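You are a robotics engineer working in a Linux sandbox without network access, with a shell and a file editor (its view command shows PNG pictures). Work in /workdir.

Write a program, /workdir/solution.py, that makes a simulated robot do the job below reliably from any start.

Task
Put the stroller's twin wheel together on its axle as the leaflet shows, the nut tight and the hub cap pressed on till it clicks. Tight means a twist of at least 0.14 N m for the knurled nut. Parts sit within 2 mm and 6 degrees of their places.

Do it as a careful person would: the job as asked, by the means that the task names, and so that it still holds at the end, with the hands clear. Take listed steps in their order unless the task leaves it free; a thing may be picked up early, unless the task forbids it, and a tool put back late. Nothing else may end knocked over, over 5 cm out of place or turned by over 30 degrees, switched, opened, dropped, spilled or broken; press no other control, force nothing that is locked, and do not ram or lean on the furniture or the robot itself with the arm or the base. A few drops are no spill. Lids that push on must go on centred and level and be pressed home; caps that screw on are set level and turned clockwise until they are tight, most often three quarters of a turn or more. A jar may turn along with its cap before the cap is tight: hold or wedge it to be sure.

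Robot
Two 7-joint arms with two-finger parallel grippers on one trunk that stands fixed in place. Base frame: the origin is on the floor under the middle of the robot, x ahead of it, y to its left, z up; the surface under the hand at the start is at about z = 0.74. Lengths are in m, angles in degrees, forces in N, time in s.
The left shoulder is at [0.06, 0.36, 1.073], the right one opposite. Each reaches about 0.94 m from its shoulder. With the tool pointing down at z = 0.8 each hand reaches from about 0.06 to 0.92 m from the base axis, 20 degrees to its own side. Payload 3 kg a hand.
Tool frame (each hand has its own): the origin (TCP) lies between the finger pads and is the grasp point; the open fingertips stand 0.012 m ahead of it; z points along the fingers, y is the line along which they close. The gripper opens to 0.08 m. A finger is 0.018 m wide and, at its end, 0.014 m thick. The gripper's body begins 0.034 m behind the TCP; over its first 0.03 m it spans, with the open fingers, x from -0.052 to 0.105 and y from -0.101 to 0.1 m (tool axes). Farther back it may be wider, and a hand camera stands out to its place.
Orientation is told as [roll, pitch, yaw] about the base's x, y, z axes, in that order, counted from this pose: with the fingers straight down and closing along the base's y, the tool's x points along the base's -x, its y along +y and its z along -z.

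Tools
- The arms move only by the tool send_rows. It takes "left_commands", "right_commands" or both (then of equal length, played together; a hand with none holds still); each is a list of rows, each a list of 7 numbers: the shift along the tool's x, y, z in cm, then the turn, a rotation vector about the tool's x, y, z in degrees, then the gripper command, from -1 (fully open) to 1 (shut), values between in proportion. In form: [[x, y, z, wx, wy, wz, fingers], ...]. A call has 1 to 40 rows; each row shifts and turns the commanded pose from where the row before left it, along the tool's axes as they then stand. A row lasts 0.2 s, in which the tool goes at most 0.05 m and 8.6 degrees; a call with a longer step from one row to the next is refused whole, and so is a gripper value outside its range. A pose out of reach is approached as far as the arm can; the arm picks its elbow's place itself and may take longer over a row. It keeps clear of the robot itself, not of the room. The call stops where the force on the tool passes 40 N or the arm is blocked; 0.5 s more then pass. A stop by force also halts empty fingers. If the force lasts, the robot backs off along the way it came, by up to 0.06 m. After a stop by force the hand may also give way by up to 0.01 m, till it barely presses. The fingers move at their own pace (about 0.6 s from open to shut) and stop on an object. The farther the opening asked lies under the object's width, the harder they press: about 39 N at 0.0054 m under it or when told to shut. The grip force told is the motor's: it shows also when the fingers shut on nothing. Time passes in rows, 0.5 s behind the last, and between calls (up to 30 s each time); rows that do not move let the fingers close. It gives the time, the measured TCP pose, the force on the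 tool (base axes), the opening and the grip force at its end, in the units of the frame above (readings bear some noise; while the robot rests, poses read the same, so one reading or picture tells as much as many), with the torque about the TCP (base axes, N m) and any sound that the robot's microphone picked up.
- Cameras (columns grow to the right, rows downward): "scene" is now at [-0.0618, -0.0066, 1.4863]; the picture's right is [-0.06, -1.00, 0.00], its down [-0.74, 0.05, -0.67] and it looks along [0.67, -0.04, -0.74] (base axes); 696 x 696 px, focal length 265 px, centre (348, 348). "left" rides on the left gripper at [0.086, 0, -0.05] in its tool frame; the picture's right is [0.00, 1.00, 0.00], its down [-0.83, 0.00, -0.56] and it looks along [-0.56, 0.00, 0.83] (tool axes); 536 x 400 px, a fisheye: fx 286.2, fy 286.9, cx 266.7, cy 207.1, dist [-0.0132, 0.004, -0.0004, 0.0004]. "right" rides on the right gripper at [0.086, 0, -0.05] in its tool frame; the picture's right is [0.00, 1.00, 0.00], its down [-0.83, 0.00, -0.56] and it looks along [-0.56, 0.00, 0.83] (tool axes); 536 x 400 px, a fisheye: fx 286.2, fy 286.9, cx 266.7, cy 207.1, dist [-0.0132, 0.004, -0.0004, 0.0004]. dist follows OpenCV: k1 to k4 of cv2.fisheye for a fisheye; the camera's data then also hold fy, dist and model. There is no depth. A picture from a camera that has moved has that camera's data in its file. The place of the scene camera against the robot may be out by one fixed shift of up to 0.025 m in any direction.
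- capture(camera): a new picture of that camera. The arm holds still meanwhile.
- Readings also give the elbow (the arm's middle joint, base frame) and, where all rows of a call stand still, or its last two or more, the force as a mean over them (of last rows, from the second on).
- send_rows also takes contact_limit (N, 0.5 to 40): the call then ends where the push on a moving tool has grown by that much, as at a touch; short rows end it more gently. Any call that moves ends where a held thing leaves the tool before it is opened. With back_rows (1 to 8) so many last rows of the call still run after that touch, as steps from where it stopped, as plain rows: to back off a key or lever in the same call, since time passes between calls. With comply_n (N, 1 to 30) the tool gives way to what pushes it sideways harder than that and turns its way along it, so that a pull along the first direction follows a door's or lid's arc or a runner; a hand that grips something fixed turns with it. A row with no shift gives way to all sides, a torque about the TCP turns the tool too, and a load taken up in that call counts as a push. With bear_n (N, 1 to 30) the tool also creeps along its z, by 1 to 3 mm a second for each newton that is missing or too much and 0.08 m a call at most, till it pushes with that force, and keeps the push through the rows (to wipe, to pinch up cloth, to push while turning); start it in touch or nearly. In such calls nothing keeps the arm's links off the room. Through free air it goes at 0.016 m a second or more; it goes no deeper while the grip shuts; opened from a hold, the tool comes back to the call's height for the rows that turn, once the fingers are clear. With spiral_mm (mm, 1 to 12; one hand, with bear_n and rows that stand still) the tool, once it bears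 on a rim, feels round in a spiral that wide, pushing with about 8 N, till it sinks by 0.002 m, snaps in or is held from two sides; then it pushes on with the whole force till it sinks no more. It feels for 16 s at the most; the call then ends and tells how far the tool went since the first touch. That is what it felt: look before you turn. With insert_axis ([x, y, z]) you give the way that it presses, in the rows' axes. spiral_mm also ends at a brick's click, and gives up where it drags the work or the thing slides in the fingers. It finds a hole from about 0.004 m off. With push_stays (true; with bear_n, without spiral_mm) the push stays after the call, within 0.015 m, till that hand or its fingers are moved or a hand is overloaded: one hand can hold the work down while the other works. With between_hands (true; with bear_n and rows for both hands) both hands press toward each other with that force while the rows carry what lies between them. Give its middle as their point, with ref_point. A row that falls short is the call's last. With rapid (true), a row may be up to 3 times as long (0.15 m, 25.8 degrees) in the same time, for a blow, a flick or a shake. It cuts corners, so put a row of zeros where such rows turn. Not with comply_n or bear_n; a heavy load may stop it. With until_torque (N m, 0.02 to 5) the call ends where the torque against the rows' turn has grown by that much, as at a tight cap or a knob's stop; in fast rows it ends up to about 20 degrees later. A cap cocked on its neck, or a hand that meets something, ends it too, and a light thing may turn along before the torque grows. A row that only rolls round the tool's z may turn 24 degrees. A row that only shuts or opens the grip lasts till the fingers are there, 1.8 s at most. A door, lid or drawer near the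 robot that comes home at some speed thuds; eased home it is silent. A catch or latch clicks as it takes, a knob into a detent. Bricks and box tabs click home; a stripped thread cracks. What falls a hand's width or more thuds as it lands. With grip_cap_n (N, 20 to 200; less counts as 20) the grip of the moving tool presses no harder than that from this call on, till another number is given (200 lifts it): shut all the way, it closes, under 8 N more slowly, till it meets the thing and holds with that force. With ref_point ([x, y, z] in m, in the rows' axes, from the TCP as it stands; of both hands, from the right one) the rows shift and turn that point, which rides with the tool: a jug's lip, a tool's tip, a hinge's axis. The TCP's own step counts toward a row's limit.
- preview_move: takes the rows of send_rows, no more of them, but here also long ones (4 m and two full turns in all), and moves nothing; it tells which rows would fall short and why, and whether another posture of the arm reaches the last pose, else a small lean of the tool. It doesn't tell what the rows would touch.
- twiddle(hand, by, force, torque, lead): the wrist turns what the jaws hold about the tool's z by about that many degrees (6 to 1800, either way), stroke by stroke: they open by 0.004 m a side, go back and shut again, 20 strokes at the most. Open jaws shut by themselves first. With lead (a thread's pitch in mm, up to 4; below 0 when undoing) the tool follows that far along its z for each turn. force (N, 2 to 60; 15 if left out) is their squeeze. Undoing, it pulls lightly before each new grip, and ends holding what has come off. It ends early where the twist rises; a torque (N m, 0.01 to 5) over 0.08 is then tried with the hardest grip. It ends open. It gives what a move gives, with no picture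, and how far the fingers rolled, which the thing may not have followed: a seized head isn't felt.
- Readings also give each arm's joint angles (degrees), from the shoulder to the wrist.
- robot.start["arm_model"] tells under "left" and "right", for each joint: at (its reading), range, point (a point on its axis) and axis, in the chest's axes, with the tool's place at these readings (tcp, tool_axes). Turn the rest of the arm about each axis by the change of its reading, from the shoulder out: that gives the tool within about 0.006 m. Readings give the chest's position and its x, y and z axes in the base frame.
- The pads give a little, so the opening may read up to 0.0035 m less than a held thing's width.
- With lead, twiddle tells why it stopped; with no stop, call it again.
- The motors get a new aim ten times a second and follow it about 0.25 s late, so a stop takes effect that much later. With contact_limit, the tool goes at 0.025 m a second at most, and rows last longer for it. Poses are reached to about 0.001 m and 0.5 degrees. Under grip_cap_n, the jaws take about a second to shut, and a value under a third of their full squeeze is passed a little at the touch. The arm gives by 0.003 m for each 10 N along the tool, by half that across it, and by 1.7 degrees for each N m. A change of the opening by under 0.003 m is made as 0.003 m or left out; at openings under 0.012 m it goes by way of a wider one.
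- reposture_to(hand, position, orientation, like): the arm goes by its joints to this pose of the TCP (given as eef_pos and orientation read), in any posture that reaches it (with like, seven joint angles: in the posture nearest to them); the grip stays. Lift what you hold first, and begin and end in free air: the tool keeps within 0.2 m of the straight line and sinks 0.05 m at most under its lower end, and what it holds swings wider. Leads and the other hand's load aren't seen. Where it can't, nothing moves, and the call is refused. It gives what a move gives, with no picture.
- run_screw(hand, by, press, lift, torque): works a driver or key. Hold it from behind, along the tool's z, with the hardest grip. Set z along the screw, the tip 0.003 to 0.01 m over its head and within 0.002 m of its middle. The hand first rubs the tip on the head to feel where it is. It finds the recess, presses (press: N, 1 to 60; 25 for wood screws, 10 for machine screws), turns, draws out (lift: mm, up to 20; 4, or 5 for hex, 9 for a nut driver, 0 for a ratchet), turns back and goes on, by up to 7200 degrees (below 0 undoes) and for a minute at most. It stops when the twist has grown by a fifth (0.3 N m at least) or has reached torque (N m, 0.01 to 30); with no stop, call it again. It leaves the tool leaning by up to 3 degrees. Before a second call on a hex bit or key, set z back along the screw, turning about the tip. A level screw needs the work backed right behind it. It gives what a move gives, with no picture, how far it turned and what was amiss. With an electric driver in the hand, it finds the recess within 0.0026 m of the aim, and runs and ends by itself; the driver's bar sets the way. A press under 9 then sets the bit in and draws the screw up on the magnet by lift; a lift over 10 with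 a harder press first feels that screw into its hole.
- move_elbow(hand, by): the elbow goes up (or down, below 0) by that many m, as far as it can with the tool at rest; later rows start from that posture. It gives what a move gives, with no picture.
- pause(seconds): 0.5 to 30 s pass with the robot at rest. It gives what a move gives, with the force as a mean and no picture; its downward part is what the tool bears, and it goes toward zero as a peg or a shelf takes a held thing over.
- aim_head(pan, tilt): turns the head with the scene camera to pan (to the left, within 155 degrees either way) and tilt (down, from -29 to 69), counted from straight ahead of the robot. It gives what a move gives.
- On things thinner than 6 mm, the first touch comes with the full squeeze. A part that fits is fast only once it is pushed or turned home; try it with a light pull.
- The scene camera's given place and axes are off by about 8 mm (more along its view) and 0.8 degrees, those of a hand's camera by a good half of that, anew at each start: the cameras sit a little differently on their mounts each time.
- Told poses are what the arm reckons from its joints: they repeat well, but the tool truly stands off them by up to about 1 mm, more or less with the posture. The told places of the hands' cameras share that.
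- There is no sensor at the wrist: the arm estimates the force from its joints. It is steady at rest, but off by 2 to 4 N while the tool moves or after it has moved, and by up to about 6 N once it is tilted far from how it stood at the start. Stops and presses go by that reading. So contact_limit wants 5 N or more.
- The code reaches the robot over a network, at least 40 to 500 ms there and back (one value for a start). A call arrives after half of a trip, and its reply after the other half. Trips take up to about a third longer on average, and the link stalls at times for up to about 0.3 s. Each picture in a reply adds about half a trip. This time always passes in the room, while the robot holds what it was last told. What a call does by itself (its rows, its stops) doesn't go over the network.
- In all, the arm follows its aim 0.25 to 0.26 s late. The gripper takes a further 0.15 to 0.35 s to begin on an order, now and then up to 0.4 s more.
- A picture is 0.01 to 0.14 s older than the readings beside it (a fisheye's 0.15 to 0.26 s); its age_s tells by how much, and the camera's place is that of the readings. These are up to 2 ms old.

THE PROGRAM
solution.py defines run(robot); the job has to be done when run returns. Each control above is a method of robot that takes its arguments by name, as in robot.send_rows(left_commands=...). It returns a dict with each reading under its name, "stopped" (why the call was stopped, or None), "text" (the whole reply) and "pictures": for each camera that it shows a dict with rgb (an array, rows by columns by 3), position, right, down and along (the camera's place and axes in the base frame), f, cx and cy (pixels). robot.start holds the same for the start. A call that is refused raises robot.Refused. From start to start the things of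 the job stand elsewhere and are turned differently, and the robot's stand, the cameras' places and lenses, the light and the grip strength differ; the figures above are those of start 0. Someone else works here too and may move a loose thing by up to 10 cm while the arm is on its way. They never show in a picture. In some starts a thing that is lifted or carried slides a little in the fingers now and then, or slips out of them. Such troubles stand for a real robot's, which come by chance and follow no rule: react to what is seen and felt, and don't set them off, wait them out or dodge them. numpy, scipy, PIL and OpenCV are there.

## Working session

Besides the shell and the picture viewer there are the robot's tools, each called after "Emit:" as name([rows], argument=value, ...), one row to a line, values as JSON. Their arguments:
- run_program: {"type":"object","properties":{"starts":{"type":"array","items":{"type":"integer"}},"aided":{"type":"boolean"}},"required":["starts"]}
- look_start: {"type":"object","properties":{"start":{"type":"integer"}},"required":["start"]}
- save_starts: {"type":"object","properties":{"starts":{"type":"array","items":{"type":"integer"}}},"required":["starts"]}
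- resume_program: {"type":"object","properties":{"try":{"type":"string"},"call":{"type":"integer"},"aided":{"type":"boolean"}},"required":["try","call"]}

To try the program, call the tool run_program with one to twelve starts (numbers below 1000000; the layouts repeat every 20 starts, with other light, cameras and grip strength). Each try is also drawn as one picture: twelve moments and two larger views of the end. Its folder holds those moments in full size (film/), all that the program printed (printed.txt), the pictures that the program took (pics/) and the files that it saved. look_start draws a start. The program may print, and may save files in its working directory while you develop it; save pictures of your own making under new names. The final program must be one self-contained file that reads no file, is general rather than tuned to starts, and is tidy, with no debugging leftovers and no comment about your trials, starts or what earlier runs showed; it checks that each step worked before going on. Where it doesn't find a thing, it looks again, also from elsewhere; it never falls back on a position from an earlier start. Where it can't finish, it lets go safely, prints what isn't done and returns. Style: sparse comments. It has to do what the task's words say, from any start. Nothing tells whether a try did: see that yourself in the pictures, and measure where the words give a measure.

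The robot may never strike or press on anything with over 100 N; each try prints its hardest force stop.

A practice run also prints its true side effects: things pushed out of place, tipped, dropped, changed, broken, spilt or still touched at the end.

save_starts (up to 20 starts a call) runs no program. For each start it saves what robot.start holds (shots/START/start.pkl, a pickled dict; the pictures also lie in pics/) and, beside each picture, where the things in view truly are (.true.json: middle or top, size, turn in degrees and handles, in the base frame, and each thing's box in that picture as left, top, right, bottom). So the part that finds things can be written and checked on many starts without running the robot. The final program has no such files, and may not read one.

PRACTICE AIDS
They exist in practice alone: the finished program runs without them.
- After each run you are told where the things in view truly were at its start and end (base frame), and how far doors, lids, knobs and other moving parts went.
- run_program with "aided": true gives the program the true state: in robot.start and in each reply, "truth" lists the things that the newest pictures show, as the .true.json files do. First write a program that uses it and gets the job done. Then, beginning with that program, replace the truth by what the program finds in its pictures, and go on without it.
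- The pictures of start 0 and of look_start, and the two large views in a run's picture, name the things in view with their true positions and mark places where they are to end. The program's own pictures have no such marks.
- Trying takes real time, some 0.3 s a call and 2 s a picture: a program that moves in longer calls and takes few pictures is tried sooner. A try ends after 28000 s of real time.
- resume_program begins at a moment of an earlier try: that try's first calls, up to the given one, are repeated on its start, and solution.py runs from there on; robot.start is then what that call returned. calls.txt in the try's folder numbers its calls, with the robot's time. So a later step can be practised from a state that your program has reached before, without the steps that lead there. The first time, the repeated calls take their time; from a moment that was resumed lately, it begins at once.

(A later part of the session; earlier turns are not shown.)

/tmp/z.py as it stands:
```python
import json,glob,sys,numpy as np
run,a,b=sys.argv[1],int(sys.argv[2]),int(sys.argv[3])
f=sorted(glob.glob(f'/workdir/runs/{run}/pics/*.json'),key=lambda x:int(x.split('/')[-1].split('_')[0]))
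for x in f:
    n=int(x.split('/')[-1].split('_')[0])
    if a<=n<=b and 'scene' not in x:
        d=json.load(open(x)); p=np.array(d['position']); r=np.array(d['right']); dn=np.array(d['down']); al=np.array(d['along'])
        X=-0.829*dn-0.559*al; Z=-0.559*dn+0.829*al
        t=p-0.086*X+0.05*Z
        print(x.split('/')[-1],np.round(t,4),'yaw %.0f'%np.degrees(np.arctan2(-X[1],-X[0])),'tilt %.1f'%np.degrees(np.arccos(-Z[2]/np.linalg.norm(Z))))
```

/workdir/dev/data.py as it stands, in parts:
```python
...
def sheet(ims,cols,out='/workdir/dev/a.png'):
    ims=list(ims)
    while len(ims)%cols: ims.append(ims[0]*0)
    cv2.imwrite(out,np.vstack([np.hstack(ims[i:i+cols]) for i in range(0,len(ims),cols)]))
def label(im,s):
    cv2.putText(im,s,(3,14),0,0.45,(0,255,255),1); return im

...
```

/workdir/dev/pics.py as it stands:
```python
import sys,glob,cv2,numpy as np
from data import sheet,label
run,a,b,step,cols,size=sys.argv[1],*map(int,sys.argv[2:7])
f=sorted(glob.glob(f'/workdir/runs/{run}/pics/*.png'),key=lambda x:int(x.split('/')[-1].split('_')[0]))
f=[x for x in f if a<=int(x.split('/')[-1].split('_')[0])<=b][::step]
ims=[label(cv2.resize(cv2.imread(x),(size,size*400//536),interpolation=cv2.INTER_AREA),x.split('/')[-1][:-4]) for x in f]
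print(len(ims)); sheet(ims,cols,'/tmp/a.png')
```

```bash
cd /workdir/dev; export OMP_NUM_THREADS=1; for r in 047_start800 047_start806; do python3 /tmp/z.py $r 0 5000 | tail -28 | head -20; echo; done; grep -n "NUT\b" ../src/10_vision.py; grep -n "STEPS" -A4 ../src/10_vision.py | head -20
```

```text
674_left.json [ 0.6165 -0.0136  0.9199] yaw -24 tilt 0.1
677_left.json [0.7228 0.2043 0.9194] yaw -17 tilt 0.5
681_left.json [0.6803 0.1334 0.9197] yaw -17 tilt 0.5
685_left.json [0.6687 0.1795 0.7826] yaw -70 tilt 0.3
697_left.json [0.644  0.0344 0.9205] yaw 61 tilt 0.1
701_left.json [ 0.6178 -0.0141  0.8942] yaw 61 tilt 0.2
706_left.json [ 0.6173 -0.0143  0.879 ] yaw 61 tilt 0.8
712_left.json [ 0.6171 -0.0136  0.8763] yaw 151 tilt 0.8
727_left.json [ 0.6171 -0.0138  0.876 ] yaw 151 tilt 0.2
743_left.json [ 0.618  -0.0143  0.8754] yaw 151 tilt 0.5
755_left.json [ 0.6178 -0.014   0.874 ] yaw 151 tilt 0.2
770_left.json [ 0.6181 -0.0141  0.8731] yaw 151 tilt 0.1
784_left.json [ 0.6185 -0.0143  0.8719] yaw 151 tilt 0.1
800_left.json [ 0.6178 -0.014   0.8711] yaw 152 tilt 0.2
814_left.json [ 0.6187 -0.0144  0.8703] yaw 152 tilt 0.3
829_left.json [ 0.6198 -0.0139  0.8688] yaw 34 tilt 0.4
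848_left.json [ 0.6184 -0.0139  0.9134] yaw 31 tilt 0.3
852_left.json [ 0.6186 -0.0137  0.9134] yaw -39 tilt 0.5
859_right.json [0.6376 0.0431 0.9214] yaw 31 tilt 0.3
862_right.json [ 0.6623 -0.0358  0.9213] yaw 31 tilt 0.3

666_left.json [ 0.678  -0.022   0.9202] yaw 59 tilt 0.4
670_left.json [ 0.6489 -0.0694  0.8942] yaw 59 tilt 0.3
674_left.json [ 0.6488 -0.0685  0.8799] yaw 59 tilt 0.8
679_left.json [ 0.6495 -0.0682  0.8782] yaw -56 tilt 1.1
693_left.json [ 0.649  -0.0685  0.8773] yaw 28 tilt 0.6
705_left.json [ 0.65   -0.0684  0.8756] yaw -105 tilt 0.2
719_left.json [ 0.6498 -0.0688  0.877 ] yaw 46 tilt 0.4
733_left.json [ 0.6504 -0.0684  0.8753] yaw 149 tilt 0.3
749_left.json [ 0.6506 -0.0687  0.8756] yaw -20 tilt 0.5
761_left.json [ 0.6499 -0.0678  0.873 ] yaw 149 tilt 0.2
777_left.json [ 0.6513 -0.0689  0.8734] yaw 149 tilt 0.2
791_left.json [ 0.6508 -0.0684  0.8727] yaw 149 tilt 0.3
807_left.json [ 0.6511 -0.0688  0.8724] yaw 149 tilt 0.1
819_left.json [ 0.6503 -0.0684  0.8715] yaw 27 tilt 0.2
833_left.json [ 0.6505 -0.0684  0.8697] yaw 149 tilt 0.2
849_left.json [ 0.6509 -0.0686  0.8697] yaw -51 tilt 0.4
866_left.json [ 0.6494 -0.0686  0.9124] yaw 31 tilt 0.3
870_left.json [ 0.6493 -0.0683  0.9127] yaw -39 tilt 0.2
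876_right.json [ 0.6742 -0.0126  0.9223] yaw 26 tilt 0.3
879_right.json [ 0.6915 -0.0936  0.9219] yaw 26 tilt 0.3

281:NUT = Kind("knurled nut", 14 * MM, 12 * MM, 27 * MM, 9 * MM,
295:         (BEARING, 47 * MM), (WASHER, 50 * MM), (WHEEL, 75 * MM), (WASHER, 78 * MM), (NUT, 92 * MM), (CAP, 98 * MM)]
294:STEPS = [(RING, 8 * MM), (WASHER, 11 * MM), (BEARING, 18 * MM), (SPACER, 40 * MM), (BRACKET, 45 * MM),
295-         (BEARING, 47 * MM), (WASHER, 50 * MM), (WHEEL, 75 * MM), (WASHER, 78 * MM), (NUT, 92 * MM), (CAP, 98 * MM)]
296-
297-
298-# ---------------------------------------------------------------- fitting models to edges
```

```bash
cd /workdir/dev; python3 - <<'E'
import cv2,numpy as np
from data import sheet,label
ims=[]
for n in ['791_right','795_right','805_right','810_right','823_right','839_right','865_right','918_right','1197_right']:
    im=cv2.imread(f'/workdir/runs/047_start803/pics/{n}.png')
    c=im[230:380,170:370]; c=np.clip(255*(c/255.)**0.7,0,255).astype(np.uint8)
    ims.append(label(cv2.resize(c,None,fx=2.4,fy=2.4,interpolation=cv2.INTER_CUBIC),n))
sheet(ims,3,'/tmp/a.png')
E
```

```text
(no output)
```

View /tmp/a.png

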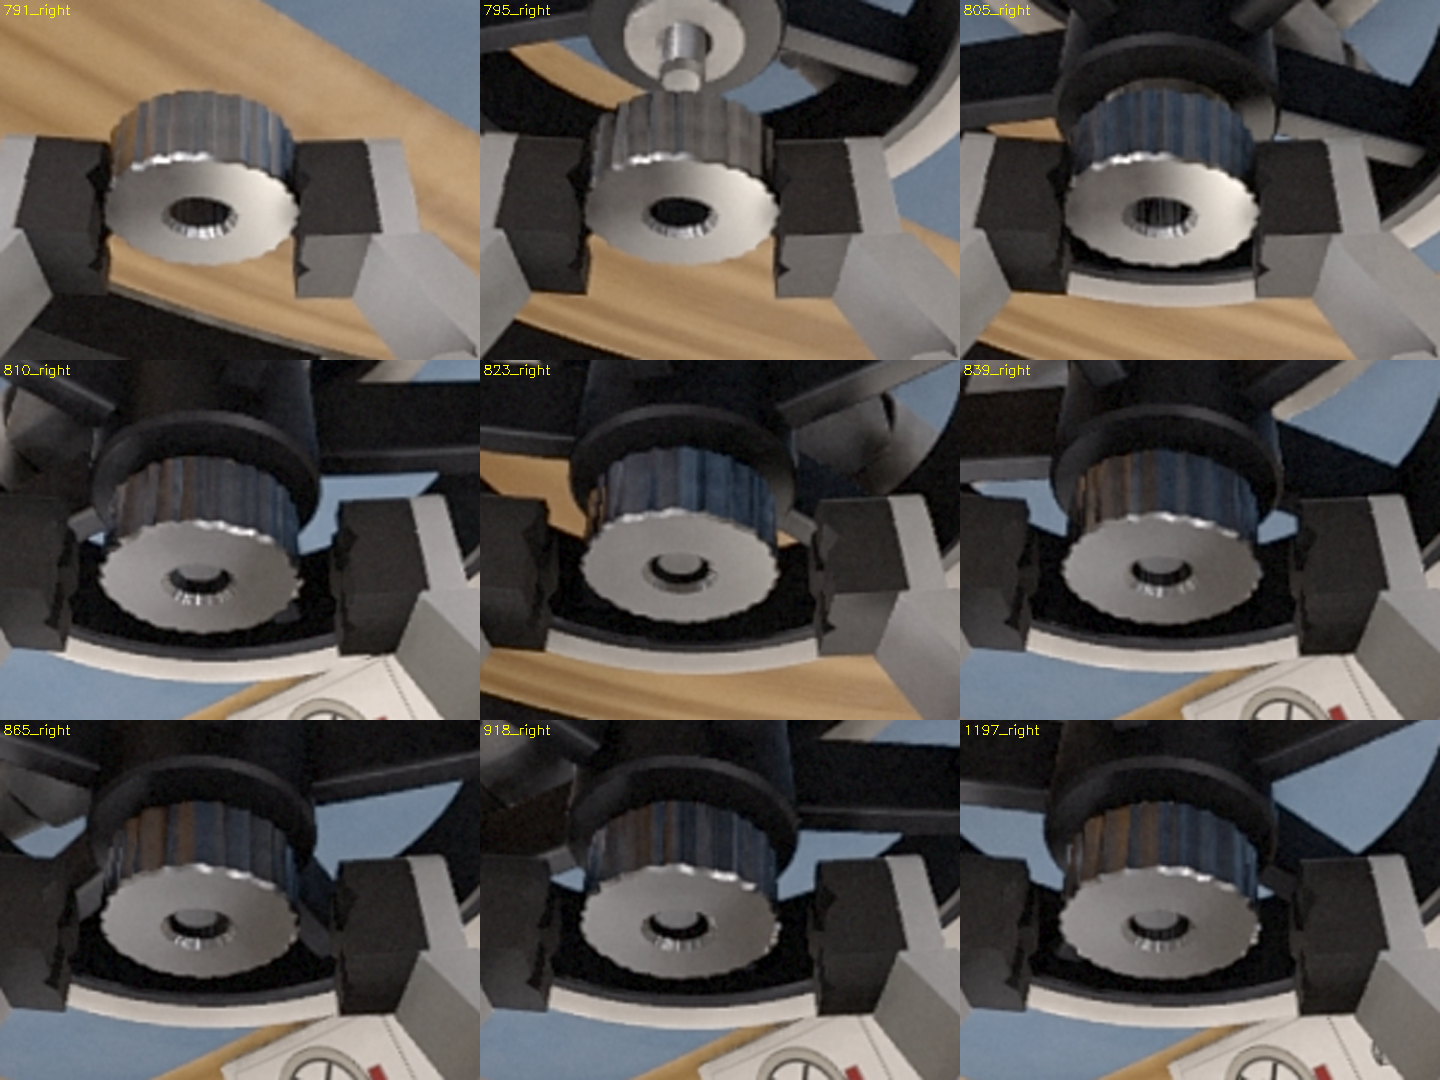

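```bash
cd /workdir/dev; export OMP_NUM_THREADS=1; python3 pics.py 047_start803 300 580 1 8 200; cp /tmp/a.png /tmp/b.png; python3 - <<'E'
import cv2,numpy as np
from data import sheet,label
ims=[]
for r,n in [(803,'791_right'),(803,'795_right'),(803,'805_right'),(800,'697_left'),(800,'701_left'),(800,'706_left'),(806,'666_left'),(806,'674_left'),(806,'849_left')]:
    im=cv2.imread(f'/workdir/runs/047_start{r}/pics/{n}.png')
    c=im[230:380,170:370]; c=np.clip(255*(c/255.)**0.7,0,255).astype(np.uint8)
    ims.append(label(cv2.resize(c,None,fx=2.2,fy=2.2,interpolation=cv2.INTER_CUBIC),f'{r} {n}'))
sheet(ims,3,'/tmp/a.png')
E
```

```text
36
```

View /tmp/b.png

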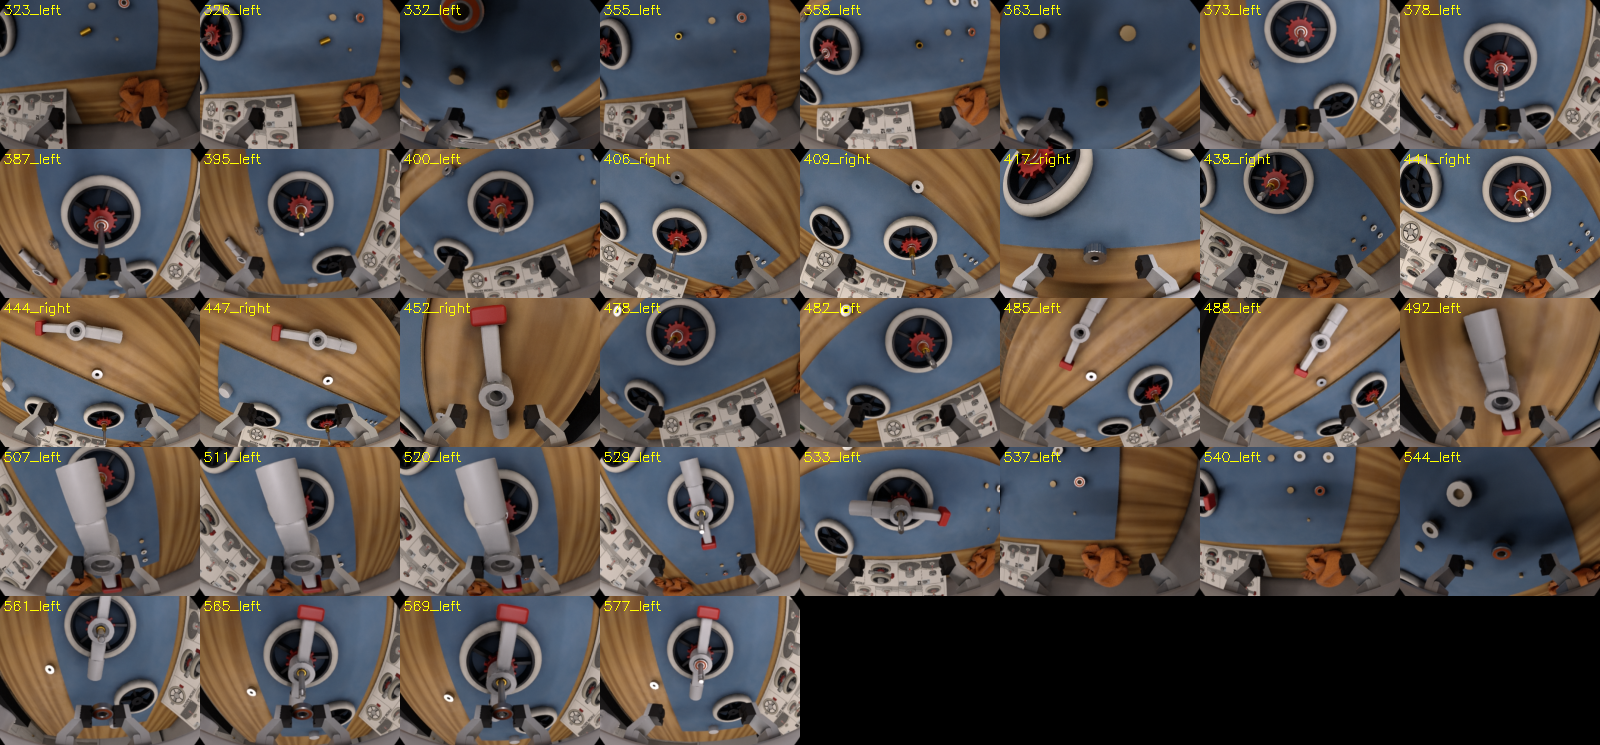

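View /tmp/a.png

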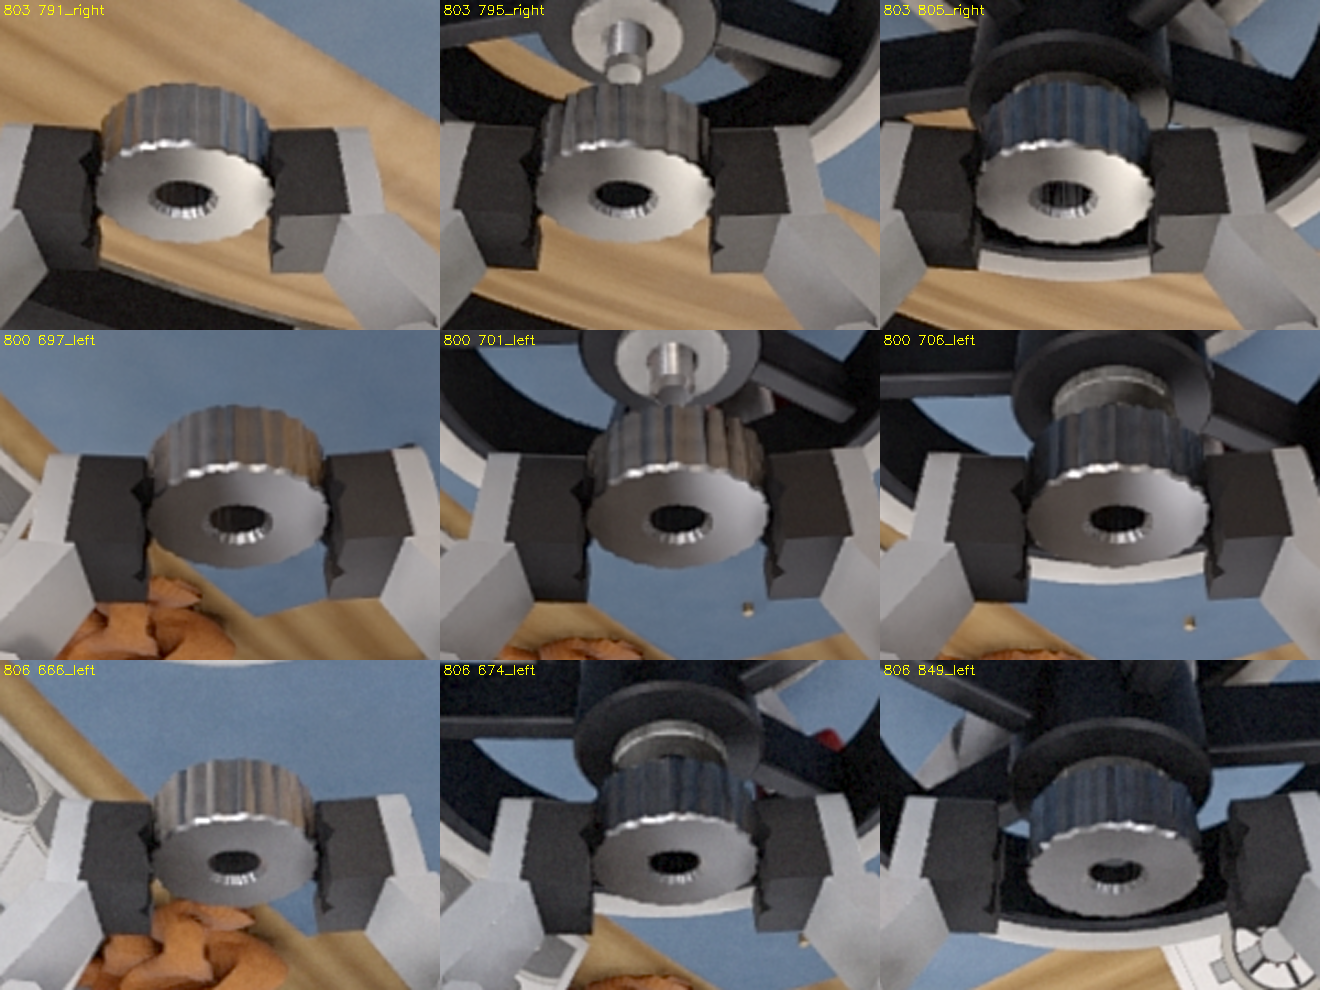

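```bash
cd /workdir; python3 - <<'E'
import glob
for run,lo,hi in (('047_start803',395,845),):
    caps=[int(l.split()[0]) for l in open(f'runs/{run}/calls.txt') if 'capture' in l]
    f=sorted(int(x.split('/')[-1].split('_')[0]) for x in glob.glob(f'runs/{run}/pics/*.png'))[3:]
    print(len(caps),len(f),[(c,p) for c,p in zip(caps,f) if lo<=p<=450 or 750<p<hi])
E
cat dev/say_tail.py; grep -l "nut" runs/*/log.txt | wc -l; grep -h -o "\[nut[^]]*T[0-9]*" runs/*/log.txt | grep -o "T[0-9]*$" | sort | uniq -c | sort -k2.2 -n | tr '\n' ' '
```

```text
357 357 [(347, 395), (351, 400), (357, 406), (360, 409), (367, 417), (387, 438), (390, 441), (393, 444), (396, 447), (693, 754), (696, 758), (699, 761), (702, 764), (705, 767), (708, 770), (712, 774), (729, 791), (733, 795), (742, 805), (747, 810), (760, 823), (775, 839)]


def run(robot):
    print([(k, v) for k, v in robot.start.items() if k.startswith('right_')])
136
      1 T177       1 T2       4 T35       8 T36      11 T1      39 T33      45 T37      50 T180      74 T90    1210 T0 
```

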